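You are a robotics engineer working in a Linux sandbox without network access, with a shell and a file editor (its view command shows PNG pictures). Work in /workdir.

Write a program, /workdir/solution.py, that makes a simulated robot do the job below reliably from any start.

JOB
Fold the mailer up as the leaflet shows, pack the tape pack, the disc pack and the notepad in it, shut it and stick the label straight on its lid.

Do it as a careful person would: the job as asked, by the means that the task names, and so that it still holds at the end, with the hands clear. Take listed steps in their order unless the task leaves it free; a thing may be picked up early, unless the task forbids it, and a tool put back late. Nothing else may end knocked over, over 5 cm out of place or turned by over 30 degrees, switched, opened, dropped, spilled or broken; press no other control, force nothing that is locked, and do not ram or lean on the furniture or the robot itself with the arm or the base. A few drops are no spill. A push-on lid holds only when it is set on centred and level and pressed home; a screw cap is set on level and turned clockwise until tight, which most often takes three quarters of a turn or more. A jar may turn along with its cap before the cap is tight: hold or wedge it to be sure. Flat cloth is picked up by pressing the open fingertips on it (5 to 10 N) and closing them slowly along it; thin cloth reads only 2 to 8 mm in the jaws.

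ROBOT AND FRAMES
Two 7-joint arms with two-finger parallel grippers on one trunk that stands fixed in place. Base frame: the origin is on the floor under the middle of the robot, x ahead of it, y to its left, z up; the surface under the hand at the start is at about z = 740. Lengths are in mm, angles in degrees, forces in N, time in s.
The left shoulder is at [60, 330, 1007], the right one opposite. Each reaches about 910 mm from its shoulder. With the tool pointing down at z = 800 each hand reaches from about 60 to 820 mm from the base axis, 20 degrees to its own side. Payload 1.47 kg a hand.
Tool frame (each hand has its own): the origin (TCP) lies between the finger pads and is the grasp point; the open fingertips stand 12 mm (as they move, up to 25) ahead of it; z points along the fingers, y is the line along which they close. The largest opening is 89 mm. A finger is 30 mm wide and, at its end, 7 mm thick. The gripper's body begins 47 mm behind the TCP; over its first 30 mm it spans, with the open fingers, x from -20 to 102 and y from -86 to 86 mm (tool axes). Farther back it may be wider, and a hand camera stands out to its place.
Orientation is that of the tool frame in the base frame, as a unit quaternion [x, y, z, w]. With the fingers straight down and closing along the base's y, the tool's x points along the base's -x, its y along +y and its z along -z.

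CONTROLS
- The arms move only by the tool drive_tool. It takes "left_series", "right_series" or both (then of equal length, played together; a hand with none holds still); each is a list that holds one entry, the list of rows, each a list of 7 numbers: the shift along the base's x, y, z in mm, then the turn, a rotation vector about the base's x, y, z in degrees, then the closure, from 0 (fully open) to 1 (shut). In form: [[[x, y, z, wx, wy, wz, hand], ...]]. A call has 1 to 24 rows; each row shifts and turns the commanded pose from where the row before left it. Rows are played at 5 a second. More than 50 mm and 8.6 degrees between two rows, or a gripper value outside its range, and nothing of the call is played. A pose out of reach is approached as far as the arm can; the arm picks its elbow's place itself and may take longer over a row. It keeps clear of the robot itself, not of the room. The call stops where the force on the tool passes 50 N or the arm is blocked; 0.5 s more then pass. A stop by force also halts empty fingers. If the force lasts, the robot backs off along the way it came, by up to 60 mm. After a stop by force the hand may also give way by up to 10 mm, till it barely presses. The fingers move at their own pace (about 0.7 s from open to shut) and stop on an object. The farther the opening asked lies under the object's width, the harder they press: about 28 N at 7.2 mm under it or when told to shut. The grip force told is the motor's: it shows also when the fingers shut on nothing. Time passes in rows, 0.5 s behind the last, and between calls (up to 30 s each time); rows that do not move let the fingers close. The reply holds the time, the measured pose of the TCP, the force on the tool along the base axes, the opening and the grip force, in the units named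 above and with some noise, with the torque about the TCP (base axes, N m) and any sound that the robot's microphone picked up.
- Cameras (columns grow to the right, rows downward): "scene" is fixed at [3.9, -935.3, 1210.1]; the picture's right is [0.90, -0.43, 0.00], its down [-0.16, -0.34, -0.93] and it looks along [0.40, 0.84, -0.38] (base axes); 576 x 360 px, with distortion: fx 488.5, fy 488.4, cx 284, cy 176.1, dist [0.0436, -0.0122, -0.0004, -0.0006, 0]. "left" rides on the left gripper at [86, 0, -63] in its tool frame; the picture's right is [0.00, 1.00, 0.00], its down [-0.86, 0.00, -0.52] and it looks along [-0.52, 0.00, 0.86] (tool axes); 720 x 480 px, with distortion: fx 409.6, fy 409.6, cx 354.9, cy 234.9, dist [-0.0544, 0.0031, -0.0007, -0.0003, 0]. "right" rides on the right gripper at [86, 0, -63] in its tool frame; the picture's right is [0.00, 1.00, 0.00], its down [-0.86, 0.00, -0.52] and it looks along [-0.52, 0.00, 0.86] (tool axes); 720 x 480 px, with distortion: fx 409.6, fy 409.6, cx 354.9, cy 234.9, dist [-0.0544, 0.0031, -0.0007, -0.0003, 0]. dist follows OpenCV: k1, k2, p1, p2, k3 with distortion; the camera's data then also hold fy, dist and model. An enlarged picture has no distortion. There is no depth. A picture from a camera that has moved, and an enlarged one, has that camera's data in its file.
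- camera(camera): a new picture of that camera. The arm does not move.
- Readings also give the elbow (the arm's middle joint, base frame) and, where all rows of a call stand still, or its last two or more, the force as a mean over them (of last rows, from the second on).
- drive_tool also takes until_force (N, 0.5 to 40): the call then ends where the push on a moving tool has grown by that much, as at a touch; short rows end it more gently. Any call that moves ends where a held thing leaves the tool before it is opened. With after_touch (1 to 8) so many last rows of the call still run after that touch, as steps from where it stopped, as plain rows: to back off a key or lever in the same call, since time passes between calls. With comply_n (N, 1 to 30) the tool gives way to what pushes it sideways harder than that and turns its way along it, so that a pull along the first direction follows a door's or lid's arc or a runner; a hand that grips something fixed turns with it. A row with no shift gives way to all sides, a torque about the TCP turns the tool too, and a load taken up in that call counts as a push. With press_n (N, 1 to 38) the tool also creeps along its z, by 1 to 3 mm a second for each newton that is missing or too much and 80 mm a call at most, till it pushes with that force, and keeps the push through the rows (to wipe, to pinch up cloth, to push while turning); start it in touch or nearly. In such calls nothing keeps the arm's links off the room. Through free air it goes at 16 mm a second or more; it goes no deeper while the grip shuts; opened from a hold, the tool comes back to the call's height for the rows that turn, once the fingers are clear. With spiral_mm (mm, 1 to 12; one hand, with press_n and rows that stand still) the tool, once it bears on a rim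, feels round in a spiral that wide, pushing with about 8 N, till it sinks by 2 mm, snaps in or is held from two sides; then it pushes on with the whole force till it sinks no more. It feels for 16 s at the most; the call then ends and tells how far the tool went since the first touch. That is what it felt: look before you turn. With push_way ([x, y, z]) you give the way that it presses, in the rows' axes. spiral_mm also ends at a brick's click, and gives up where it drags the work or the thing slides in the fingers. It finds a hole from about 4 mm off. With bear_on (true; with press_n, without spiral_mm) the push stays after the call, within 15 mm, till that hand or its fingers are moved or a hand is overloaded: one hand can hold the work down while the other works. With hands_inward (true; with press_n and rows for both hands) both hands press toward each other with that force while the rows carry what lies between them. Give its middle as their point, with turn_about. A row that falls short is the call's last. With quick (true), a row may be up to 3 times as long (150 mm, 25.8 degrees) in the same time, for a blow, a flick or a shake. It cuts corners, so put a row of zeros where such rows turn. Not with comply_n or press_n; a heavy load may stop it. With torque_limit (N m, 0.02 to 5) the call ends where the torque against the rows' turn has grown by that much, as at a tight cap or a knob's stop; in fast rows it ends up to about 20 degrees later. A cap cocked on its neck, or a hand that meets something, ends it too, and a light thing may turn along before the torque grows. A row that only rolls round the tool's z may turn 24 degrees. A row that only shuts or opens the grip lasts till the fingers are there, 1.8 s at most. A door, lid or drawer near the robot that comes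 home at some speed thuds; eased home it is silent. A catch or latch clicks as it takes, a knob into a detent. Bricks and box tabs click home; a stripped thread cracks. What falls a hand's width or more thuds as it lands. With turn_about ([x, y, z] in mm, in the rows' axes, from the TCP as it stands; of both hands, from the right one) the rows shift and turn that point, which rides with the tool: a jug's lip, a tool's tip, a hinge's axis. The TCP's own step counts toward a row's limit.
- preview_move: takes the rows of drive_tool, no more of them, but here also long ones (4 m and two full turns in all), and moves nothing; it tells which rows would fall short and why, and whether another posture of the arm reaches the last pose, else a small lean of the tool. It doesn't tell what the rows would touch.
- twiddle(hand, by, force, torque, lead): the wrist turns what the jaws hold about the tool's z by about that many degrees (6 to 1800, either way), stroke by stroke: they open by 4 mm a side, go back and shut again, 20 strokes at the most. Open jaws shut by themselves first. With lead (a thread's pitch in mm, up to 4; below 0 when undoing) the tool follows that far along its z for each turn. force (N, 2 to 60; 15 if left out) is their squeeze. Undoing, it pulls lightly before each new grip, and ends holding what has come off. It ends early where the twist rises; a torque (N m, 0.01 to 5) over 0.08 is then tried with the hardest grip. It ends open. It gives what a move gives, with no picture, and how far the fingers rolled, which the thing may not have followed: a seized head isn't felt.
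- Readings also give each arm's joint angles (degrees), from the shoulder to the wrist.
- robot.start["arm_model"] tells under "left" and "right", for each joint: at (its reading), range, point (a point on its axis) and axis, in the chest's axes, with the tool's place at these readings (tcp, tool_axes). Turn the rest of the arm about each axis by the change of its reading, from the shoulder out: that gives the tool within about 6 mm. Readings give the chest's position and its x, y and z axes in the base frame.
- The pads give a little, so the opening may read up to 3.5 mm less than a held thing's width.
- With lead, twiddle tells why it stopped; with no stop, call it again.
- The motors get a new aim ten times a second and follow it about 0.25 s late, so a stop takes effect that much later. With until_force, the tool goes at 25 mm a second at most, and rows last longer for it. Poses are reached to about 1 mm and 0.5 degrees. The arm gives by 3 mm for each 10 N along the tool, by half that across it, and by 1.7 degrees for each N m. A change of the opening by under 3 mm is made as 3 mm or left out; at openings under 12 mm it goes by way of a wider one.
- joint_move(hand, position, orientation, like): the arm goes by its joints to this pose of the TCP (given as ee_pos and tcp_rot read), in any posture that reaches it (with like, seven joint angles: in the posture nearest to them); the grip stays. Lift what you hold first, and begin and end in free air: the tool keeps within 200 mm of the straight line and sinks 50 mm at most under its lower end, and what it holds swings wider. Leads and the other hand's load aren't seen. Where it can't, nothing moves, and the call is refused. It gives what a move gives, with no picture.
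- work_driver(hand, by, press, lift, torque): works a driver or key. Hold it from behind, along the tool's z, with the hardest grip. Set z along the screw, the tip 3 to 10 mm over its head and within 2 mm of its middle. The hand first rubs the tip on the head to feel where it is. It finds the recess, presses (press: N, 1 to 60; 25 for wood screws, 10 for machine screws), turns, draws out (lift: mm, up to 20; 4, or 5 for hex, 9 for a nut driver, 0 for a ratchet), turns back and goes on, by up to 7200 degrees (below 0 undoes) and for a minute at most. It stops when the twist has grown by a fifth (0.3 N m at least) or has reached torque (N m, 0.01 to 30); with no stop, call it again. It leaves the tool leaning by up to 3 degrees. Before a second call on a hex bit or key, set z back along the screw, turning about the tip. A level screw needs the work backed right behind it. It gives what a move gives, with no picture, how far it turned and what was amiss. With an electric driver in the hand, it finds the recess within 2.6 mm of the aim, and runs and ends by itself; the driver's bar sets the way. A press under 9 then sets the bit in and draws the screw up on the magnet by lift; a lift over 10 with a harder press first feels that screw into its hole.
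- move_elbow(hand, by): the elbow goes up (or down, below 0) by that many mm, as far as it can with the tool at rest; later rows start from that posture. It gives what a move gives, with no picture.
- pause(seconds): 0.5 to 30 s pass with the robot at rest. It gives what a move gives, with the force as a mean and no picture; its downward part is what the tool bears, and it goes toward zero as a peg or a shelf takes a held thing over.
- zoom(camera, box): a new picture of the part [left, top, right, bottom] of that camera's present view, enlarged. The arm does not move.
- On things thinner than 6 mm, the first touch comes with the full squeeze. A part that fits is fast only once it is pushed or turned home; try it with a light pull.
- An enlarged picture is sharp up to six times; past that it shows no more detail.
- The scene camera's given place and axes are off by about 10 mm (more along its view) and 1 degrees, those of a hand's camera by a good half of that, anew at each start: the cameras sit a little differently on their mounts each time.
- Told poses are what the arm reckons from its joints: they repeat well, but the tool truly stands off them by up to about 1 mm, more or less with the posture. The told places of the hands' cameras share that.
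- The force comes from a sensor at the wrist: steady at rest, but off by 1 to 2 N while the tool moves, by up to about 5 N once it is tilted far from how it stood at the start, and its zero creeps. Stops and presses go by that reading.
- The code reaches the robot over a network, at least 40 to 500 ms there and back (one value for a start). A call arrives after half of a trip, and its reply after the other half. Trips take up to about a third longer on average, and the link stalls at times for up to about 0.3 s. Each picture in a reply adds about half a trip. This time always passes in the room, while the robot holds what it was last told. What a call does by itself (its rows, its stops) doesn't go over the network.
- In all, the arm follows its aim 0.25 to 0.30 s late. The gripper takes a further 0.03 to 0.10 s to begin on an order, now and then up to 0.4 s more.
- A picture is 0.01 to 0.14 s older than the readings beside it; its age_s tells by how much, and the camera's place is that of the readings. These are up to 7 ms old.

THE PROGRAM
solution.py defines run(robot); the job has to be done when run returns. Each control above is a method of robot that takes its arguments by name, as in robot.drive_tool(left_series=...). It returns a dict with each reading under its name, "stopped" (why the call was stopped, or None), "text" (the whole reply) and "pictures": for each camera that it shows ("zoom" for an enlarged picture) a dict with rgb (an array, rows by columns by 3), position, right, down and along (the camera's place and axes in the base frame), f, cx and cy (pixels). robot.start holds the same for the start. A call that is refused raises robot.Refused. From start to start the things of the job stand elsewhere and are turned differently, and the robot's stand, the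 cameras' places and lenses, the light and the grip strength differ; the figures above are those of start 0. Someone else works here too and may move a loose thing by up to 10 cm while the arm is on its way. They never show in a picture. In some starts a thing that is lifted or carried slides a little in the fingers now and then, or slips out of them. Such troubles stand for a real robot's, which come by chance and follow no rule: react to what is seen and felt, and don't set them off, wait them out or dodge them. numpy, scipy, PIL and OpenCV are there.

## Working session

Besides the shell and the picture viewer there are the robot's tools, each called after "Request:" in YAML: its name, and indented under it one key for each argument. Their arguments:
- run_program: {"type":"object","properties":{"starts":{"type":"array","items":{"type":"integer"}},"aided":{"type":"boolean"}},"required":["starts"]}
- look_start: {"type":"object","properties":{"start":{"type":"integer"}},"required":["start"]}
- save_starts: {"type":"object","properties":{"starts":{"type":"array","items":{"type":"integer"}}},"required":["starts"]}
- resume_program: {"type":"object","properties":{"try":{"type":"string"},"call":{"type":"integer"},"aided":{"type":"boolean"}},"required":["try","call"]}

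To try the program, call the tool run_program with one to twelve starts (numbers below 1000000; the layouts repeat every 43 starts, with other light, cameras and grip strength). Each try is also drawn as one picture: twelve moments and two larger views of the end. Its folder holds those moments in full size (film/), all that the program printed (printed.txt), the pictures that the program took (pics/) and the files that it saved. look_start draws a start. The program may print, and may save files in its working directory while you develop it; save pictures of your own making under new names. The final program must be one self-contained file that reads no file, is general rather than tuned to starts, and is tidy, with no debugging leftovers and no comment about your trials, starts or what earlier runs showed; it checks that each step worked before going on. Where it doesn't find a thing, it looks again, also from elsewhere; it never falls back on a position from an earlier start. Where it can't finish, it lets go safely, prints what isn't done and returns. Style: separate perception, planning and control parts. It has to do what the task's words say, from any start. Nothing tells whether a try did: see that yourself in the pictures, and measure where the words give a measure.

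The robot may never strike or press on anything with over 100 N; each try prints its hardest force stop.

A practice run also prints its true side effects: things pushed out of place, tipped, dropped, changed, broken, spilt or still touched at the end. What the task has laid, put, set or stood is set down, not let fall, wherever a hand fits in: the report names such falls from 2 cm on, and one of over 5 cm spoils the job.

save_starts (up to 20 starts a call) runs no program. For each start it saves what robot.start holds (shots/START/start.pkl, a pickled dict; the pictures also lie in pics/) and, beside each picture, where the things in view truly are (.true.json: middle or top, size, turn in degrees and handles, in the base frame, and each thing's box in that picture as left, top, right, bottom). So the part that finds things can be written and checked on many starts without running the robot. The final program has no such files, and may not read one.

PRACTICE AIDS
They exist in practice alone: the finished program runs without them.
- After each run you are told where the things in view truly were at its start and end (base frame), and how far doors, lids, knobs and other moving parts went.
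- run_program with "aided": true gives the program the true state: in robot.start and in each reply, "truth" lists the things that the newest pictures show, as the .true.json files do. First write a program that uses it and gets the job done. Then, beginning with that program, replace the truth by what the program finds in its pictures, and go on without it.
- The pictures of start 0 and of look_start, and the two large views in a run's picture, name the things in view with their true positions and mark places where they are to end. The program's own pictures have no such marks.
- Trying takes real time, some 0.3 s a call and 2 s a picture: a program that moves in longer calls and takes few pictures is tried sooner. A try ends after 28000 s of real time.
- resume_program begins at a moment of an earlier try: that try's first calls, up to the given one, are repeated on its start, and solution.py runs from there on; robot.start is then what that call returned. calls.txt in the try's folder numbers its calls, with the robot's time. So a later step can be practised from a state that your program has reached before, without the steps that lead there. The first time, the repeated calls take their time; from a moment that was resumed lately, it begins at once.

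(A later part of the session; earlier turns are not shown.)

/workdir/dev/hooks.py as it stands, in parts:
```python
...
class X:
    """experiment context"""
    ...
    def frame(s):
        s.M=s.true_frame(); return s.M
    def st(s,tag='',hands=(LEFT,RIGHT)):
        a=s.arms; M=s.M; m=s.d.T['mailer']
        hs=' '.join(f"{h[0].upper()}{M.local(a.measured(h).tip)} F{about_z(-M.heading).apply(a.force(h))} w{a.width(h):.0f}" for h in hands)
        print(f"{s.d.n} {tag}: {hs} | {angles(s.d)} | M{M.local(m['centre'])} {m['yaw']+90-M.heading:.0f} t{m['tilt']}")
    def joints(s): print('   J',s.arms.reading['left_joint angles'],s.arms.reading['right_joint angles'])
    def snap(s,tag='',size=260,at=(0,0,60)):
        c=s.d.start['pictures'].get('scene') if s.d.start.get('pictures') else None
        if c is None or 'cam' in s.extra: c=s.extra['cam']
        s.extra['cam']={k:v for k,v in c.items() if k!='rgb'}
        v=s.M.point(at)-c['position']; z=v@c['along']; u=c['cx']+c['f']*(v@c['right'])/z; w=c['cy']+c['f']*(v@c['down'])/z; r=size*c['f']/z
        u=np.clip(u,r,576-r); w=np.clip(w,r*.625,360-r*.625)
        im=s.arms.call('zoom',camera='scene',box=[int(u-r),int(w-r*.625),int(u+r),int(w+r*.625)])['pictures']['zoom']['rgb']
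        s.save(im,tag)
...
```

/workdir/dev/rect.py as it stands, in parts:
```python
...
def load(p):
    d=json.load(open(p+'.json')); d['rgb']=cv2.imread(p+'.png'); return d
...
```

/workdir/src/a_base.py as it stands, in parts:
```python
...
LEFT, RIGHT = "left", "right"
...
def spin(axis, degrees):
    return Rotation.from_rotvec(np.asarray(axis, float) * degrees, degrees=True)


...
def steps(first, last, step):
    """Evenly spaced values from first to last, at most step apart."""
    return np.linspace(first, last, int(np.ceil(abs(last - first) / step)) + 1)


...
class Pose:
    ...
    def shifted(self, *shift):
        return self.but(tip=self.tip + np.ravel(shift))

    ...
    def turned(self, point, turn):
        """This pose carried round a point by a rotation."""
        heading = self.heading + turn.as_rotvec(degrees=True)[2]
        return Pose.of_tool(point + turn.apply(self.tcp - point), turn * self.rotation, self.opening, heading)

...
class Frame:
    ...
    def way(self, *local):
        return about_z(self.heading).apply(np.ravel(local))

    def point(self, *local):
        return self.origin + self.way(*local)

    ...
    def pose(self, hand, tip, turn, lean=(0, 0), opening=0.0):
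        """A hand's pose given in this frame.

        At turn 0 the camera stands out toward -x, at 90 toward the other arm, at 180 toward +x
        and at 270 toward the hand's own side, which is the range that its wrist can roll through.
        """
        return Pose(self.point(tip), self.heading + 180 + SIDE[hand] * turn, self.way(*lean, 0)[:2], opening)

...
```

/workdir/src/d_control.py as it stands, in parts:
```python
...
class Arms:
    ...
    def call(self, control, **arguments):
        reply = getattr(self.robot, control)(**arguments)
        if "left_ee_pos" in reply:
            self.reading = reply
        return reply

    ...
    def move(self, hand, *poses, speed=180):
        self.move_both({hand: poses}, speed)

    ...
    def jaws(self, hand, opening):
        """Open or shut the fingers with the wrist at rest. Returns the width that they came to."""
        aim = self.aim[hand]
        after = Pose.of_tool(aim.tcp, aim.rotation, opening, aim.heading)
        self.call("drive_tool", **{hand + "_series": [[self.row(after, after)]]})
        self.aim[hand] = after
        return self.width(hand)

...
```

```bash
cd /workdir && ls -la . src dev runs
```

```text
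.:
total 56
drwxr-xr-x  9 agent agent  4096 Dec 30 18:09 .
drwxr-xr-x 22 root  root   4096 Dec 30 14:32 ..
drwxr-xr-x  3 agent agent  4096 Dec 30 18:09 dev
drwxr-xr-x  2 agent agent  4096 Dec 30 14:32 pics
drwxr-xr-x 14 agent agent  4096 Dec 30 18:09 runs
drwxr-xr-x 47 agent agent  4096 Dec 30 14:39 shots
-rw-r--r--  1 agent agent 12982 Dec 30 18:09 solution.py
drwxr-xr-x  2 agent agent  4096 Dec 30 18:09 src
drwxr-xr-x  3 agent agent  4096 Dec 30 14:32 start0
drwxr-xr-x  2 agent agent  4096 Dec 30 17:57 v

dev:
total 56
drwxr-xr-x 3 agent agent 4096 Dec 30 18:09 .
drwxr-xr-x 9 agent agent 4096 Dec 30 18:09 ..
drwxr-xr-x 2 agent agent 4096 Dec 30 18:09 __pycache__
-rw-r--r-- 1 agent agent  320 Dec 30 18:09 build.py
-rw-r--r-- 1 agent agent 1295 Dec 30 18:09 drv.py
-rw-r--r-- 1 agent agent 1625 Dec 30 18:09 exp.py
-rw-r--r-- 1 agent agent  918 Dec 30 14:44 geo.py
-rw-r--r-- 1 agent agent 1339 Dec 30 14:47 grip.py
-rw-r--r-- 1 agent agent 2228 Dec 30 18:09 hooks.py
-rw-r--r-- 1 agent agent 1330 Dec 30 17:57 layouts.py
-rw-r--r-- 1 agent agent 5842 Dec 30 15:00 lib.py
-rw-r--r-- 1 agent agent  523 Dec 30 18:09 mont.py
-rw-r--r-- 1 agent agent 1464 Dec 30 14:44 rect.py

runs:
total 56
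drwxr-xr-x 14 agent agent 4096 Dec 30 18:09 .
drwxr-xr-x  9 agent agent 4096 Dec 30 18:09 ..
drwxr-xr-x  4 agent agent 4096 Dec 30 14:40 004_start0
drwxr-xr-x  4 agent agent 4096 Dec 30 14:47 005_start0
drwxr-xr-x  4 agent agent 4096 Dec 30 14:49 006_start5
drwxr-xr-x  4 agent agent 4096 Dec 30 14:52 007_start5
drwxr-xr-x  4 agent agent 4096 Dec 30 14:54 008_start5
drwxr-xr-x  4 agent agent 4096 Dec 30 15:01 009_start5
drwxr-xr-x  4 agent agent 4096 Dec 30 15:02 010_start5
drwxr-xr-x  4 agent agent 4096 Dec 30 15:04 011_start5
drwxr-xr-x  4 agent agent 4096 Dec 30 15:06 012_start5
drwxr-xr-x  4 agent agent 4096 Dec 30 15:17 013_start5
drwxr-xr-x  4 agent agent 4096 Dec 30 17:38 014_start5
drwxr-xr-x  4 agent agent 4096 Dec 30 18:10 015_start5

src:
total 24
drwxr-xr-x 2 agent agent 4096 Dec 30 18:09 .
drwxr-xr-x 9 agent agent 4096 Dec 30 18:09 ..
-rw-r--r-- 1 agent agent 4539 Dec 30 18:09 a_base.py
-rw-r--r-- 1 agent agent 4587 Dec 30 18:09 d_control.py
```

```bash
cd /workdir && cat src/a_base.py src/d_control.py dev/build.py dev/drv.py dev/hooks.py dev/exp.py dev/mont.py
```

```text
import cv2
import numpy as np
from scipy.spatial.transform import Rotation

# ---------------------------------------------------------------- geometry

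LEFT, RIGHT = "left", "right"
SIDE = {LEFT: 1, RIGHT: -1}
OTHER = {LEFT: RIGHT, RIGHT: LEFT}
OPEN = 88.8
POINT_DOWN = Rotation.from_quat([0, 1, 0, 0])


class Failure(Exception):
    """A step did not work and cannot be put right."""


def vec(*values):
    return np.array(values, float)


def sin(degrees):
    return np.sin(np.radians(degrees))


def cos(degrees):
    return np.cos(np.radians(degrees))


def wrap(degrees, period=360):
    return (degrees + period / 2) % period - period / 2


def spin(axis, degrees):
    return Rotation.from_rotvec(np.asarray(axis, float) * degrees, degrees=True)


def about_z(degrees):
    return spin((0, 0, 1), degrees)


def steps(first, last, step):
    """Evenly spaced values from first to last, at most step apart."""
    return np.linspace(first, last, int(np.ceil(abs(last - first) / step)) + 1)


def reach(opening):
    """How far the fingertips stand ahead of the TCP at this opening."""
    return float(np.interp(opening, [0, 8.4, 22, 33, 44, 56, 67, 78, OPEN],
                           [24.7, 25.5, 25.5, 25.1, 24.1, 22.3, 19.8, 16.6, 12.5]))


class Pose:
    """A hand's pose in the base frame.

    tip lies midway between the fingertips, heading is the side that the camera stands out to,
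    and lean is a level vector: the way the wrist leans off the vertical, in degrees.
    """

    def __init__(self, tip, heading, lean=(0, 0), opening=0.0):
        self.tip = np.array(tip, float)
        self.heading = float(heading)
        self.lean = np.array(lean, float)
        self.opening = float(opening)

    @classmethod
    def of_tool(cls, tcp, rotation, opening, near):
        """The pose of a tool frame, with its heading within half a turn of near."""
        back = -rotation.apply([0, 0, 1])
        level = max(np.hypot(back[0], back[1]), 1e-9)
        lean = back[:2] / level * np.degrees(np.arctan2(level, back[2]))
        camera = (spin((-lean[1], lean[0], 0), 1).inv() * rotation).apply([1, 0, 0])
        heading = near + wrap(np.degrees(np.arctan2(camera[1], camera[0])) - near)
        return cls(tcp - back * reach(opening), heading, lean, opening)

    @property
    def rotation(self):
        return spin((-self.lean[1], self.lean[0], 0), 1) * about_z(self.heading + 180) * POINT_DOWN

    @property
    def tcp(self):
        return self.tip - self.rotation.apply([0, 0, reach(self.opening)])

    def but(self, **changes):
        return Pose(**{**vars(self), **changes})

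    def shifted(self, *shift):
        return self.but(tip=self.tip + np.ravel(shift))

    def backed(self, distance):
        return self.shifted(self.rotation.apply([0, 0, -distance]))

    def turned(self, point, turn):
        """This pose carried round a point by a rotation."""
        heading = self.heading + turn.as_rotvec(degrees=True)[2]
        return Pose.of_tool(point + turn.apply(self.tcp - point), turn * self.rotation, self.opening, heading)

    def towards(self, other, part):
        return Pose(*(mine + (theirs - mine) * part
                      for mine, theirs in zip(vars(self).values(), vars(other).values())))


class Frame:
    """A level frame: an origin and the heading of its x axis."""

    def __init__(self, origin, heading):
        self.origin = np.array(origin, float)
        self.heading = float(heading)

    def way(self, *local):
        return about_z(self.heading).apply(np.ravel(local))

    def point(self, *local):
        return self.origin + self.way(*local)

    def local(self, points):
        return about_z(-self.heading).apply(np.asarray(points, float) - self.origin)

    def pose(self, hand, tip, turn, lean=(0, 0), opening=0.0):
        """A hand's pose given in this frame.

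        At turn 0 the camera stands out toward -x, at 90 toward the other arm, at 180 toward +x
        and at 270 toward the hand's own side, which is the range that its wrist can roll through.
        """
        return Pose(self.point(tip), self.heading + 180 + SIDE[hand] * turn, self.way(*lean, 0)[:2], opening)

    def pad_pose(self, hand, point, facing, turn, lean=(0, 0), opening=OPEN):
        """A pose with the tip of one pad at a point: the pad whose face looks along facing."""
        pose = self.pose(hand, point, turn, lean, opening)
        across = pose.rotation.apply([0, 1, 0])
        return pose.shifted(across * np.sign(across @ self.way(facing)) * opening / 2)

# ---------------------------------------------------------------- control: the arms

class Arms:
    """Moves the two hands through poses and keeps track of what they were last told."""

    ROW_TIME = 0.2
    ROWS_A_CALL = 24

    def __init__(self, robot):
        self.robot = robot
        self.reading = robot.start
        self.aim = {hand: Pose((0, 0, 0), 180, opening=OPEN) for hand in SIDE}
        for hand in SIDE:
            self.aim[hand] = self.measured(hand)

    def call(self, control, **arguments):
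        reply = getattr(self.robot, control)(**arguments)
        if "left_ee_pos" in reply:
            self.reading = reply
        return reply

    def measured(self, hand):
        aim = self.aim[hand]
        return Pose.of_tool(np.array(self.reading[hand + "_ee_pos"]),
                            Rotation.from_quat(self.reading[hand + "_tcp_rot"]), aim.opening, aim.heading)

    def force(self, hand):
        return np.array(self.reading[hand + "_wrist_force"])

    def width(self, hand):
        return self.reading[hand + "_grip_width"]

    def rows(self, paths, speed):
        """The poses that each hand passes through, row by row."""
        now = {hand: self.aim[hand] for hand in paths}
        series = {hand: [] for hand in paths}
        for index in range(max(map(len, paths.values()))):
            goal = {hand: path[min(index, len(path) - 1)] for hand, path in paths.items()}
            count = 1
            for hand in paths:
                a, b = now[hand], goal[hand]
                turn = abs(b.heading - a.heading) + np.linalg.norm(b.lean - a.lean)
                length = np.linalg.norm(b.tip - a.tip) / (speed * self.ROW_TIME)
                count = max(count, length, turn / 8, abs(b.opening - a.opening) / 25)
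            count = int(np.ceil(count - 1e-6))
            for hand in paths:
                series[hand] += [now[hand].towards(goal[hand], (k + 1) / count) for k in range(count)]
            now = goal
        return series

    @staticmethod
    def row(before, after):
        turn = (after.rotation * before.rotation.inv()).as_rotvec(degrees=True)
        closure = np.clip(1 - after.opening / OPEN, 0, 1)
        return [float(value) for value in (*(after.tcp - before.tcp), *turn, closure)]

    def drive(self, paths, speed=180, **options):
        """Play one path for each given hand. Returns why it was stopped, or None."""
        series = self.rows(paths, speed)
        for first in range(0, len(next(iter(series.values()))), self.ROWS_A_CALL):
            arguments = {}
            for hand, poses in series.items():
                poses = [self.aim[hand]] + poses[first:first + self.ROWS_A_CALL]
                arguments[hand + "_series"] = [[self.row(a, b) for a, b in zip(poses, poses[1:])]]
                self.aim[hand] = poses[-1]
            stopped = self.call("drive_tool", **arguments, **options)["stopped"]
            if stopped or options:
                for hand in series:
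                    self.aim[hand] = self.measured(hand)
            if stopped:
                return stopped
        return None

    def move(self, hand, *poses, speed=180):
        self.move_both({hand: poses}, speed)

    def move_both(self, paths, speed=180):
        stopped = self.drive(paths, speed)
        if stopped:
            raise Failure("a move was " + stopped)

    def shift(self, hand, *shift, speed=180):
        self.move(hand, self.aim[hand].shifted(*shift), speed=speed)

    def jaws(self, hand, opening):
        """Open or shut the fingers with the wrist at rest. Returns the width that they came to."""
        aim = self.aim[hand]
        after = Pose.of_tool(aim.tcp, aim.rotation, opening, aim.heading)
        self.call("drive_tool", **{hand + "_series": [[self.row(after, after)]]})
        self.aim[hand] = after
        return self.width(hand)

    def touch(self, hand, shift, force=2.0, speed=12):
        """Go along a shift until something is felt. Returns whether it was."""
        return self.drive({hand: [self.aim[hand].shifted(shift)]}, speed, until_force=force) is not None

    def press(self, hand, poses, way, force, speed=20, **options):
        """Go through poses while pushing along way."""
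        way = [float(value) for value in np.asarray(way) / np.linalg.norm(way)]
        return self.drive({hand: poses}, speed, press_n=force, push_way=way, **options)

    def bear(self, hand, force, way=(0, 0, -1)):
        """Push, and keep pushing until this hand is moved again."""
        self.press(hand, [self.aim[hand]] * 4, way, force, bear_on=True)
import sys,glob
# usage: build.py final | build.py dev/exp.py
src=''.join(open(f).read() for f in sorted(glob.glob('/workdir/src/*.py')))
if sys.argv[1]!='final': src+='\n\n'+open('/workdir/dev/hooks.py').read()+'\n'+open(sys.argv[1]).read()
compile(src,'solution.py','exec')
open('/workdir/solution.py','w').write(src)
"""development driver: truth, checkpoints, debug pictures"""
import pickle, os, numpy as np, cv2
np.set_printoptions(precision=1,suppress=True,linewidth=220)
class Dev:
    def __init__(s,robot,offset=0):
        s.r=robot; s.start=robot.start; s.Refused=robot.Refused; s.n=offset; s.T={}; s.seen=set(); s.note(robot.start); s.k=0
    def note(s,r):
        if r.get('truth'):
            s.seen={t['name'] for t in r['truth']}
            for t in r['truth']: s.T[t['name']]=t
    def __getattr__(s,name):
        def f(**k):
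            s.n+=1
            r=getattr(s.r,name)(**k); s.note(r)
            if name in('drive_tool','joint_move','pause'):
                extra=[l for l in r['text'].split('\n') if not l.startswith(('time','left_','right_','chest','left joints','right joints')) and 'as much as was asked' not in l]
                if extra: print('   >>',s.n,' | '.join(extra)[:260])
            return r
        return f
SHORT={'front wall':'F','back wall':'B','lid':'Lid','tuck flap':'T'}
def angles(d):
    o=[]
    for n,t in sorted(d.T.items()):
        if 'now' in t and abs(t['now'])>.9:
            m=n[7:]; o.append(SHORT.get(m) or m[0]+''.join(w[0] for w in m.split()[1:]).upper())
            o[-1]+=('=' if n in d.seen else '?')+'%.0f'%t['now']
    return ' '.join(o)
import sys; sys.path.insert(0,'/workdir/dev')
from drv import *
class X:
    """experiment context"""
    def __init__(s,robot,resume=None):
        s.d=Dev(robot); s.arms=Arms(s.d); s.M=None; s.extra={}
        if resume:
            run,tag=resume; st=pickle.load(open(f'/workdir/runs/{run}/ck_{tag}.pkl','rb'))
            s.d.n=st['n']; s.d.T={**st['T'],**s.d.T}; s.arms.aim={h:Pose(**v) for h,v in st['aim'].items()}; s.M=Frame(**st['M']); s.extra=st.get('extra',{})
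    def ck(s,tag):
        pickle.dump(dict(n=s.d.n,T=s.d.T,aim={h:vars(p) for h,p in s.arms.aim.items()},M=vars(s.M),extra=s.extra),open(f'ck_{tag}.pkl','wb')); print('CK',tag,s.d.n)
    def true_frame(s):
        T=s.d.T; m=T['mailer']; h=m['yaw']+90
        return Frame((m['centre'][0],m['centre'][1],740),h)
    def frame(s):
        s.M=s.true_frame(); return s.M
    def st(s,tag='',hands=(LEFT,RIGHT)):
        a=s.arms; M=s.M; m=s.d.T['mailer']
        hs=' '.join(f"{h[0].upper()}{M.local(a.measured(h).tip)} F{about_z(-M.heading).apply(a.force(h))} w{a.width(h):.0f}" for h in hands)
        print(f"{s.d.n} {tag}: {hs} | {angles(s.d)} | M{M.local(m['centre'])} {m['yaw']+90-M.heading:.0f} t{m['tilt']}")
    def joints(s): print('   J',s.arms.reading['left_joint angles'],s.arms.reading['right_joint angles'])
    def snap(s,tag='',size=260,at=(0,0,60)):
        c=s.d.start['pictures'].get('scene') if s.d.start.get('pictures') else None
        if c is None or 'cam' in s.extra: c=s.extra['cam']
        s.extra['cam']={k:v for k,v in c.items() if k!='rgb'}
        v=s.M.point(at)-c['position']; z=v@c['along']; u=c['cx']+c['f']*(v@c['right'])/z; w=c['cy']+c['f']*(v@c['down'])/z; r=size*c['f']/z
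        u=np.clip(u,r,576-r); w=np.clip(w,r*.625,360-r*.625)
        im=s.arms.call('zoom',camera='scene',box=[int(u-r),int(w-r*.625),int(u+r),int(w+r*.625)])['pictures']['zoom']['rgb']
        s.save(im,tag)
    def hand(s,h,tag=''):
        s.save(s.arms.call('camera',camera=h)['pictures'][h]['rgb'],tag)
    def save(s,im,tag):
        im=cv2.resize(np.ascontiguousarray(im[...,::-1]),(576,360),interpolation=cv2.INTER_AREA); cv2.putText(im,f'{s.d.n} {tag}',(4,18),0,.6,(0,255,255),2)
        s.d.k+=1; cv2.imwrite('dbg_%02d.png'%s.d.k,im)
HX=61.5
def hold(x,h,pt,turn,lean,force=22,way=(0,0,-1),w=0):
    a=x.arms; p=x.M.pose(h,(pt[0],pt[1],14),turn,lean,w)
    a.move(h,p.shifted(0,0,110),p); a.touch(h,(0,0,-20)); a.bear(h,force,x.M.way(way))
def run(robot):
    x=X(robot); a=x.arms; M=x.frame()
    hp=M.pose(LEFT,(25,-25,14),225,(18,18))
    pad=lambda pt,w=OPEN,lean=-2.5: M.pad_pose(RIGHT,pt,(1,0,0),90,(lean,0),w)
    a.move_both({LEFT:[hp.shifted(0,0,200),hp],RIGHT:[pad((-140,-28,220)),pad((-140,-28,7))]})
    x.joints()
    a.touch(RIGHT,(0,0,-12)); x.st('table')
    a.touch(LEFT,(0,0,-20)); a.bear(LEFT,34,M.way(-.4,0,-1)); x.st('hold')
    a.press(RIGHT,[a.aim[RIGHT]]*8,M.way(1,0,-.1),14); x.st('edge')
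    ang=0
    for nxt in (8,20,35,50,65):
        p=a.aim[RIGHT]; arc=lambda t: M.way(-73*cos(t),0,73*sin(t)); m=(ang+nxt)/2
        a.press(RIGHT,[p.shifted(arc(t)-arc(ang)) for t in steps(ang,nxt,1.5 if ang<10 else 3)[1:]],M.way(cos(m),0,-sin(m)),14); ang=nxt; x.st(nxt)
    x.snap('lifted')
    a.move(RIGHT,pad((-120,-28,68)),pad((-150,-28,55)),pad((-150,-28,18),40,-35),speed=60); x.st('released')
    M=x.frame()
    def on(t,r=55): return (-HX-r*cos(t)-1.5*sin(t),-28,1.5+r*sin(t)-1.5*cos(t))
    a.move(RIGHT,*[pad(on(t),np.interp(t,[20,70],[40,24]),np.interp(t,[20,70],[-35,-8])) for t in steps(25,132,7)],speed=60); x.st('over'); x.snap('over')
    a.move(RIGHT,*[pad(on(t),24,-8) for t in steps(125,65,10)],speed=60); x.st('back')
    g=M.pose(RIGHT,(-HX-4,-28,48),90,(-5,0),24)
    a.move(RIGHT,g); a.jaws(RIGHT,0); x.st('gripped'); x.joints()
    a.move(LEFT,a.aim[LEFT].backed(150)); x.st('free'); x.snap('grip')
    x.ck('front')
import sys,glob,cv2,numpy as np
d=sorted(glob.glob('/workdir/runs/*'))[-1] if len(sys.argv)<2 or sys.argv[1]=='-' else glob.glob(f'/workdir/runs/{sys.argv[1]}*')[0]
f=sorted(glob.glob(d+'/dbg_*.png'))
if len(sys.argv)>2: f=eval('f['+sys.argv[2]+']')
a=[cv2.imread(x) for x in f]; n=2 if len(a)<=4 else 3
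while len(a)%n: a.append(a[0]*0)
m=np.vstack([np.hstack(a[i:i+n]) for i in range(0,len(a),n)])
if n==3: m=cv2.resize(m,None,fx=.85,fy=.85,interpolation=cv2.INTER_AREA)
cv2.imwrite('/workdir/v/m.png',m); print(d,len(f))
```

```bash
cd /workdir && python3 dev/mont.py 015 && cat runs/015_start5/printed.txt && cat shots/5/pics/000_scene.true.json | python3 -c "
import json,sys
d=json.load(sys.stdin)
for t in (d if isinstance(d,list) else d.get('things',d)): print(t)
"
```

```text
/workdir/runs/015_start5 3
   J [43.5, 54.0, -8.7, 69.6, 35.5, 66.2, 62.5] [62.5, 8.7, -30.7, 150.0, 8.2, 20.7, -62.3]
3 table: L[ 24.6 -25.2  15. ] F[-0.1  0.5  0.2] w0 R[-95.  -26.9   1.9] F[0.5 0.7 1. ] w89 |  | M[0. 0. 1.] 0 t0
5 hold: L[ 24.5 -25.1   8.2] F[-2.8  8.8 28.4] w0 R[-96.4 -26.8   2.1] F[0.3 0.8 0.3] w89 |  | M[0. 0. 1.] 0 t0
6 edge: L[ 25.2 -25.6   7.8] F[-1.6 10.4 36.1] w0 R[-89. -27.   1.] F[-13.1   0.4   7.2] w89 |  | M[ 1.1 -0.9  1. ] 0 t0
7 8: L[ 26.6 -26.3   7.7] F[ 0.9  8.2 34.8] w0 R[-87.2 -27.9   7.7] F[-13.4  -0.2   0.2] w89 | F=5 | M[ 2.  -0.9  1. ] 0 t0
8 20: L[ 27.1 -26.6   7.7] F[ 2.2  7.1 34. ] w0 R[-83.7 -28.4  21.7] F[-13.9  -1.6   0.5] w89 | F=16 | M[ 2.1 -1.9  1. ] 0 t0
9 35: L[ 27.1 -26.7   7.7] F[ 2.5  6.6 33.9] w0 R[-74.3 -28.3  41. ] F[-14.6  -2.2   5.7] w89 | F=34 | M[ 3.1 -1.8  1. ] 0 t0
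10 50: L[ 27.1 -26.6   8. ] F[ 4.2  6.2 33.9] w0 R[-61.  -28.4  56.2] F[-15.3  -4.6   7.2] w89 | F=49 | M[ 3.1 -1.8  1. ] 0 t0
11 65: L[ 27.5 -26.2   8.4] F[10.4  4.2 32. ] w0 R[-50.  -28.5  64.2] F[-21.6  -4.3   5.1] w89 | F=60 | M[ 3.1 -1.8  1. ] 0 t0
13 released: L[ 27.1 -26.7   7.8] F[ 2.3  6.9 34.2] w0 R[-122.2  -26.    34.2] F[0.2 3.1 0.3] w40 | F=26 | M[ 3.1 -1.8  1. ] 0 t0
14 over: L[ 24.7 -24.8   8.7] F[18.4 -1.3 28.2] w0 R[-10.2 -25.1  52.5] F[-30.3  -7.3  15.7] w22 | F=130 | M[0. 0. 1.] 0 t0
16 back: L[ 24.2 -24.8   7.9] F[ 2.4  6.9 34.2] w0 R[-62.2 -25.5  56.4] F[0.1 1.6 0.5] w24 | F=79 | M[0. 0. 1.] 0 t0
18 gripped: L[ 24.2 -24.8   7.9] F[ 2.7  6.5 33.8] w0 R[-58.1 -25.6  52.3] F[-7.4  0.6  2.6] w6 | F=93 | M[0. 0. 1.] 0 t0
   J [43.9, 53.3, -8.5, 72.3, 36.0, 62.1, 61.1] [51.7, 2.1, -24.3, 144.2, -3.3, 29.7, -56.8]
19 free: L[ 52.6  23.3 115.8] F[ 0.1  0.1 -0.4] w0 R[-53.5 -26.1  52.2] F[-0.4  0.9  1.2] w3 | F=84 | M[14.  -0.3  2. ] 0 t0
CK front 20
{'name': 'mailer', 'centre': [486.0, -121.0, 741.0], 'size': [206.0, 123.0, 3.0], 'yaw': -93.0, 'tilt': 0, 'foot_top_z': [740.0, 743.0], 'box': [272, 197, 337, 241]}
{'name': 'tape pack', 'centre': [420.0, 291.0, 756.0], 'size': [110.0, 45.0, 17.0], 'yaw': -91.0, 'tilt': 0, 'foot_top_z': [748.0, 765.0], 'box': [263, 142, 278, 160]}
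{'name': 'mailer inside', 'top': [490.0, -121.0, 743.0], 'size': [162.0, 96.0], 'yaw': -93.0}
{'name': 'disc pack', 'centre': [520.0, 284.0, 756.0], 'size': [90.0, 50.0, 16.0], 'yaw': -98.0, 'tilt': 0, 'foot_top_z': [748.0, 764.0], 'box': [294, 143, 313, 158]}
{'name': 'notepad', 'centre': [620.0, 277.0, 756.0], 'size': [75.0, 52.0, 17.0], 'yaw': -89.0, 'tilt': 0, 'foot_top_z': [748.0, 765.0], 'box': [327, 143, 349, 157]}
{'name': 'label', 'centre': [393.0, -451.0, 815.0], 'size': [100.0, 92.0, 0.0], 'yaw': -116.0, 'tilt': 0, 'foot_top_z': [814.0, 816.0], 'box': [212, 253, 301, 305]}
{'name': 'mailer right front ear', 'centre': [382.0, -243.0, 741.0], 'handles': [[384.0, -265.0, 741.0]], 'moves': 'turns', 'axis': [-1.0, 0.06, 0.0], 'pivot': [381.0, -215.0, 741.0], 'now': -0.0, 'shut_open': [90.0, 0.0], 'box': [236, 239, 272, 256]}
{'name': 'mailer front wall', 'centre': [388.0, -115.0, 741.0], 'moves': 'turns', 'axis': [0.06, 1.0, 0.0], 'pivot': [424.0, -117.0, 741.0], 'now': 0.0, 'shut_open': [90.0, 0.0], 'box': [236, 198, 277, 241]}
{'name': 'mailer right outer wall', 'centre': [477.0, -261.0, 741.0], 'moves': 'turns', 'axis': [-1.0, 0.06, 0.0], 'pivot': [480.0, -224.0, 741.0], 'now': 0.0, 'shut_open': [90.0, 0.0], 'box': [272, 240, 341, 261]}
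{'name': 'mailer right wall top', 'centre': [475.0, -300.0, 741.0], 'moves': 'turns', 'axis': [-1.0, 0.06, 0.0], 'pivot': [475.0, -297.0, 741.0], 'now': 0.0, 'shut_open': [90.0, 0.0], 'box': [293, 260, 339, 262]}
{'name': 'mailer right inner wall', 'centre': [473.0, -340.0, 741.0], 'handles': [[471.0, -368.0, 741.0]], 'moves': 'turns', 'axis': [-1.0, 0.06, 0.0], 'pivot': [475.0, -304.0, 741.0], 'now': 0.0, 'shut_open': [90.0, 0.0], 'box': [300, 262, 341, 287]}
{'name': 'mailer right back ear', 'centre': [575.0, -254.0, 741.0], 'handles': [[570.0, -275.0, 741.0]], 'moves': 'turns', 'axis': [-1.0, 0.06, 0.0], 'pivot': [578.0, -226.0, 741.0], 'now': 0.0, 'shut_open': [90.0, 0.0], 'box': [338, 239, 374, 256]}
{'name': 'mailer back wall', 'centre': [584.0, -127.0, 741.0], 'moves': 'turns', 'axis': [-0.06, -1.0, 0.0], 'pivot': [547.0, -125.0, 741.0], 'now': -0.0, 'shut_open': [90.0, 0.0], 'box': [329, 198, 374, 241]}
{'name': 'mailer left front ear', 'centre': [397.0, 12.0, 741.0], 'handles': [[402.0, 34.0, 741.0]], 'moves': 'turns', 'axis': [1.0, -0.06, 0.0], 'pivot': [393.0, -15.0, 741.0], 'now': -0.0, 'shut_open': [90.0, 0.0], 'box': [246, 188, 276, 198]}
{'name': 'goods board', 'centre': [520.0, 284.0, 744.0], 'size': [160.0, 300.0, 8.0], 'yaw': -94.0, 'tilt': 0, 'foot_top_z': [740.0, 748.0], 'box': [251, 145, 358, 165]}
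{'name': 'mailer left inner wall', 'centre': [498.0, 98.0, 741.0], 'handles': [[500.0, 126.0, 741.0]], 'moves': 'turns', 'axis': [1.0, -0.06, 0.0], 'pivot': [496.0, 62.0, 741.0], 'now': 0.0, 'shut_open': [90.0, 0.0], 'box': [278, 173, 324, 184]}
```

View /workdir/v/m.png

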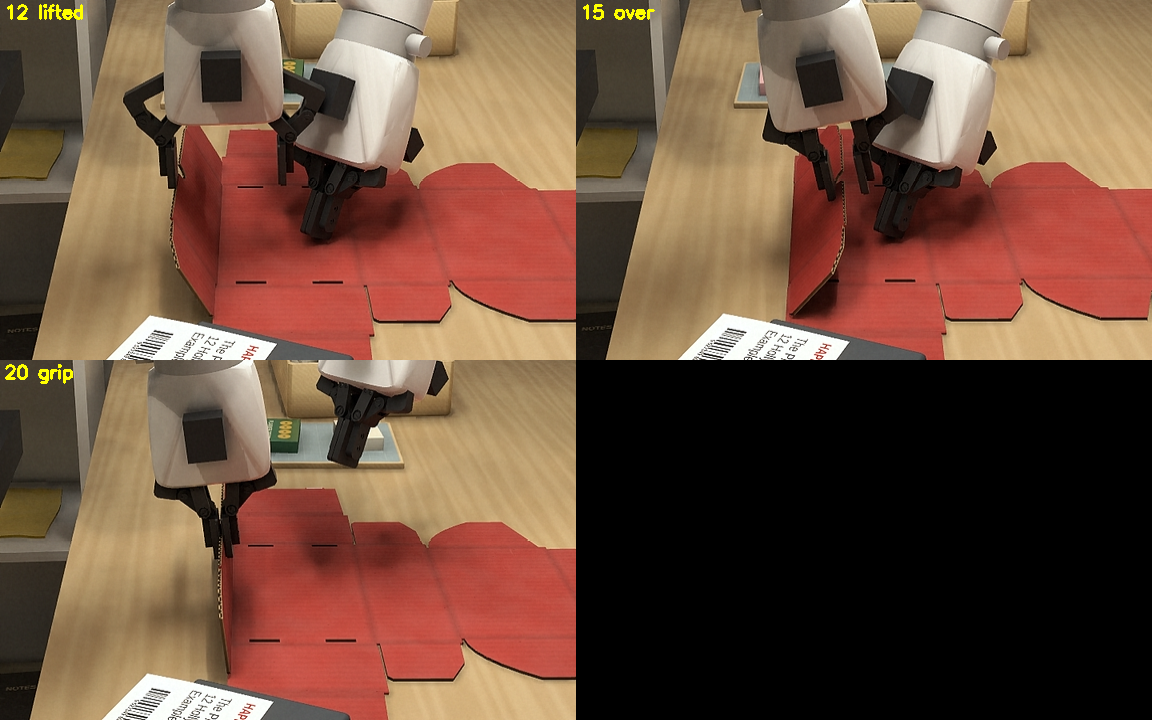

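View /workdir/start0/pics/000_scene.png

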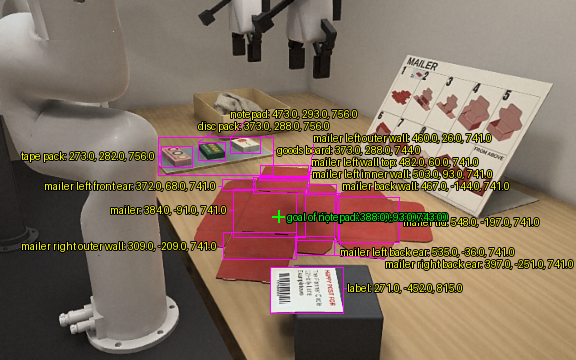

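```bash
cd /workdir && cat > dev/exp.py <<'EOF'
HX=61.5
def run(robot):
    x=X(robot,('015_start5','front')); a=x.arms
    a.move(LEFT,a.aim[LEFT].shifted(0,150,120))
    def rest(tag):
        a.jaws(RIGHT,30); x.st(tag)
    for top,dwell in ((120,0),(120,20),(120,0),(135,0),(145,0)):
        a.jaws(RIGHT,34); M=x.frame(); ang=x.d.T['mailer front wall']['now']; x.st('rest')
        hinge=M.point(-HX,0,1.5)
        g=M.pose(RIGHT,(-HX,-28,48),90,(0,0),34).turned(hinge,spin(M.way(0,1,0),ang-90))
        a.move(RIGHT,g,speed=60); a.jaws(RIGHT,0); x.st('grip')
        g=a.aim[RIGHT]
        arc=lambda t: g.turned(hinge,spin(M.way(0,1,0),t-ang))
        a.move(RIGHT,*[arc(t) for t in steps(ang,top,5)[1:]],speed=60); x.st('over')
        if dwell: a.call('pause',seconds=dwell); x.st('dwell')
        if top>130: x.snap('over')
        a.move(RIGHT,*[arc(t) for t in steps(top,85,5)[1:]],speed=60); x.st('back')
    a.jaws(RIGHT,34); x.st('rest'); x.joints()
EOF
python3 dev/build.py dev/exp.py
```

```text
(no output)
```

Request:
resume_program:
  try: "runs/015_start5"
  call: 20
  aided: true

```text
start 5: the program ran to its end; ended at 106 s after 30 calls; force stops 0; side effects: none; picture: runs/016_start5/film.png
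truly, at the start (base frame, mm): mailer middle [486.0, -121.0, 741.0], turned -93.0 degrees; tape pack middle [420.0, 291.0, 756.0], turned -91.0 degrees; mailer inside top [490.0, -121.0, 743.0], turned -93.0 degrees; disc pack middle [520.0, 284.0, 756.0], turned -98.0 degrees; notepad middle [620.0, 277.0, 756.0], turned -89.0 degrees; label middle [393.0, -451.0, 815.0], turned -116.0 degrees; mailer right front ear middle [382.0, -243.0, 741.0], turned to -0.0 degrees (shut 90.0, open 0.0); mailer front wall middle [388.0, -115.0, 741.0], turned to 0.0 degrees (shut 90.0, open 0.0); mailer right outer wall middle [477.0, -261.0, 741.0], turned to 0.0 degrees (shut 90.0, open 0.0); mailer right wall top middle [475.0, -300.0, 741.0], turned to 0.0 degrees (shut 90.0, open 0.0); mailer right inner wall middle [473.0, -340.0, 741.0], turned to 0.0 degrees (shut 90.0, open 0.0); mailer right back ear middle [575.0, -254.0, 741.0], turned to 0.0 degrees (shut 90.0, open 0.0); mailer back wall middle [584.0, -127.0, 741.0], turned to -0.0 degrees (shut 90.0, open 0.0); mailer left front ear middle [397.0, 12.0, 741.0], turned to -0.0 degrees (shut 90.0, open 0.0); goods board middle [520.0, 284.0, 744.0], turned -94.0 degrees; mailer left inner wall middle [498.0, 98.0, 741.0], turned to 0.0 degrees (shut 90.0, open 0.0)
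truly, at the end (base frame, mm): mailer middle [581.0, -133.0, 742.0], turned -93.0 degrees; tape pack middle [420.0, 291.0, 756.0], turned -91.0 degrees; mailer inside top [585.0, -134.0, 743.0], turned -93.0 degrees; disc pack middle [520.0, 284.0, 756.0], turned -98.0 degrees; notepad middle [620.0, 277.0, 756.0], turned -89.0 degrees; label middle [393.0, -451.0, 815.0], turned -116.0 degrees; mailer front wall middle [509.0, -129.0, 776.0], turned to 73.0 degrees (shut 90.0, open 0.0); mailer right front ear middle [502.0, -257.0, 775.0], turned to -1.0 degrees (shut 90.0, open 0.0); mailer right outer wall middle [573.0, -273.0, 742.0], turned to 0.0 degrees (shut 90.0, open 0.0); mailer left front ear middle [516.0, -2.0, 775.0], turned to -1.0 degrees (shut 90.0, open 0.0); mailer right wall top middle [571.0, -313.0, 742.0], turned to -0.0 degrees (shut 90.0, open 0.0); mailer back wall middle [679.0, -139.0, 742.0], turned to -0.1 degrees (shut 90.0, open 0.0); mailer left outer wall middle [588.0, 6.0, 742.0], turned to 0.0 degrees (shut 90.0, open 0.0); mailer right back ear middle [670.0, -266.0, 742.0], turned to 0.2 degrees (shut 90.0, open 0.0); mailer right inner wall middle [569.0, -352.0, 742.0], turned to 0.0 degrees (shut 90.0, open 0.0); mailer left wall top middle [591.0, 46.0, 742.0], turned to -0.0 degrees (shut 90.0, open 0.0)
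truly, parts that move: mailer right front ear turns from 90 (shut) to 0 (open) degrees: -0 at the start, -1 to -0 on the way, -1 at the end; mailer front wall turns from 90 (shut) to 0 (open) degrees: 0 at the start, 0 to 135.1 on the way, 73 at the end; mailer right outer wall turns from 90 (shut) to 0 (open) degrees: 0 at the start, 0 to 0.2 on the way, 0 at the end; mailer right wall top turns from 90 (shut) to 0 (open) degrees: 0 at the start, 0 to 0 on the way, -0 at the end; mailer right inner wall turns from 90 (shut) to 0 (open) degrees: 0 at the start, 0 to 0 on the way, 0 at the end; mailer right back ear turns from 90 (shut) to 0 (open) degrees: 0 at the start, 0 to 0.2 on the way, 0.2 at the end; mailer back wall turns from 90 (shut) to 0 (open) degrees: -0 at the start, -0.1 to 1.7 on the way, -0.1 at the end; mailer left front ear turns from 90 (shut) to 0 (open) degrees: -0 at the start, -1 to -0 on the way, -1 at the end
0.3] w3 | F=84 | M[13.1 -1.3  2. ] 0 t0
27 rest: L[ 14.  174.6 235.3] F[0.1 0.3 0.1] w0 R[-68.9 -25.4  51.6] F[-0.2  1.2  0.3] w34 | F=70 | M[0. 0. 2.] 0 t0
29 grip: L[ 14.  174.5 235.2] F[-0.   0.3  0. ] w0 R[-65.5 -26.7  49.2] F[-0.2  2.3  0.5] w3 | F=68 | M[15.  -0.2  2. ] 0 t0
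30 over: L[ 13.8 174.3 235.4] F[-0.   0.4  0.1] w0 R[-26.  -25.8  46.4] F[-0.7 -1.4  4.7] w3 | F=119 | M[11.   0.6  1. ] 0 t0
31 dwell: L[ 13.9 174.6 235.3] F[-0.   0.5  0.1] w0 R[-25.8 -25.8  46.4] F[-0.2 -1.3  4.4] w3 | F=119 | M[11.   0.6  1. ] 0 t0
32 back: L[ 13.5 173.8 235.1] F[-0.1  0.3 -0.1] w0 R[-53.9 -26.7  52.3] F[-0.   0.1  3.5] w3 | F=83 | M[14.1 -1.3  2. ] 0 t0
33 rest: L[ -1.5 175.  235.1] F[0.2 0.3 0. ] w0 R[-68.7 -25.4  51.4] F[-0.3  0.9  0.5] w34 | F=70 | M[0. 0. 2.] 0 t0
35 grip: L[ -1.5 175.  235.1] F[-0.   0.6  0. ] w0 R[-65.6 -26.3  49.1] F[0.  1.8 0.5] w3 | F=68 | M[15.  -0.2  2. ] 0 t0
36 over: L[ -1.6 174.9 235.3] F[-0.2  0.2  0. ] w0 R[-26.2 -26.6  46.4] F[-0.6 -1.3  3.9] w3 | F=118 | M[11.  -0.4  1. ] 0 t0
37 back: L[ -1.6 175.  235. ] F[-0.1  0.4  0.4] w0 R[-53.5 -26.6  52.2] F[0.3 1.2 0.8] w3 | F=84 | M[14.1 -1.3  2. ] 0 t0
38 rest: L[-16.5 176.2 235.1] F[0.1 0.5 0. ] w0 R[-68.7 -25.3  51.8] F[-0.4  1.2  0.7] w34 | F=70 | M[0. 0. 2.] 0 t0
40 grip: L[-16.5 176.2 235.1] F[-0.1  0.4  0.1] w0 R[-65.  -26.7  50.2] F[0.2 2.5 1. ] w3 | F=68 | M[15.  -0.2  2. ] 0 t0
41 over: L[-16.7 176.1 235.3] F[-0.1  0.3  0.4] w0 R[-16.7 -26.6  39.4] F[-0.9 -1.3  4.6] w3 | F=133 | M[ 9.  -0.5  1. ] 0 t0
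43 back: L[-16.6 176.3 235. ] F[0.1 0.7 0.3] w0 R[-53.2 -27.   52.4] F[0.2 1.1 1.2] w3 | F=84 | M[14.1 -1.3  2. ] 0 t0
44 rest: L[-30.6 177.7 235. ] F[0.3 0.6 0.1] w0 R[-67.6 -25.7  52. ] F[-0.2  1.2  0.9] w34 | F=71 | M[0. 0. 2.] 0 t0
46 grip: L[-30.6 177.7 235. ] F[0.2 0.6 0.1] w0 R[-64.3 -26.8  50.2] F[0.1 2.  0.7] w3 | F=69 | M[14.  -0.3  4. ] 0 t1
   >> 47 right hand out of reach, approached as far as the arm can: row 14 (row 14: the arm is stretched; short by 3.0 mm and 2.0 degrees)
47 over: L[-30.6 177.6 235.2] F[-0.   0.4  0.2] w0 R[-15.2 -26.4  37.1] F[-0.8  0.7  3. ] w3 | F=135 | M[12.   0.6  2. ] 0 t1
49 back: L[-30.5 177.7 234.9] F[0.1 0.5 0.1] w0 R[-56.7 -26.9  60. ] F[0.5 1.6 0.3] w3 | B=2 F=73 lFE=-1 rFE=-1 | M[16.  -0.2  9. ] 0 t3
50 rest: L[-30.5 177.8 235. ] F[-0.1  0.4  0. ] w0 R[-56.6 -26.9  59.8] F[0.3 1.8 0.7] w34 | F=73 lFE=-1 rFE=-1 | M[17.  -0.1  2. ] 0 t0
   J [29.4, 27.6, -13.3, 76.5, 27.7, 90.6, 55.5] [56.4, 9.3, -33.1, 138.4, -2.3, 21.6, -60.6]
```

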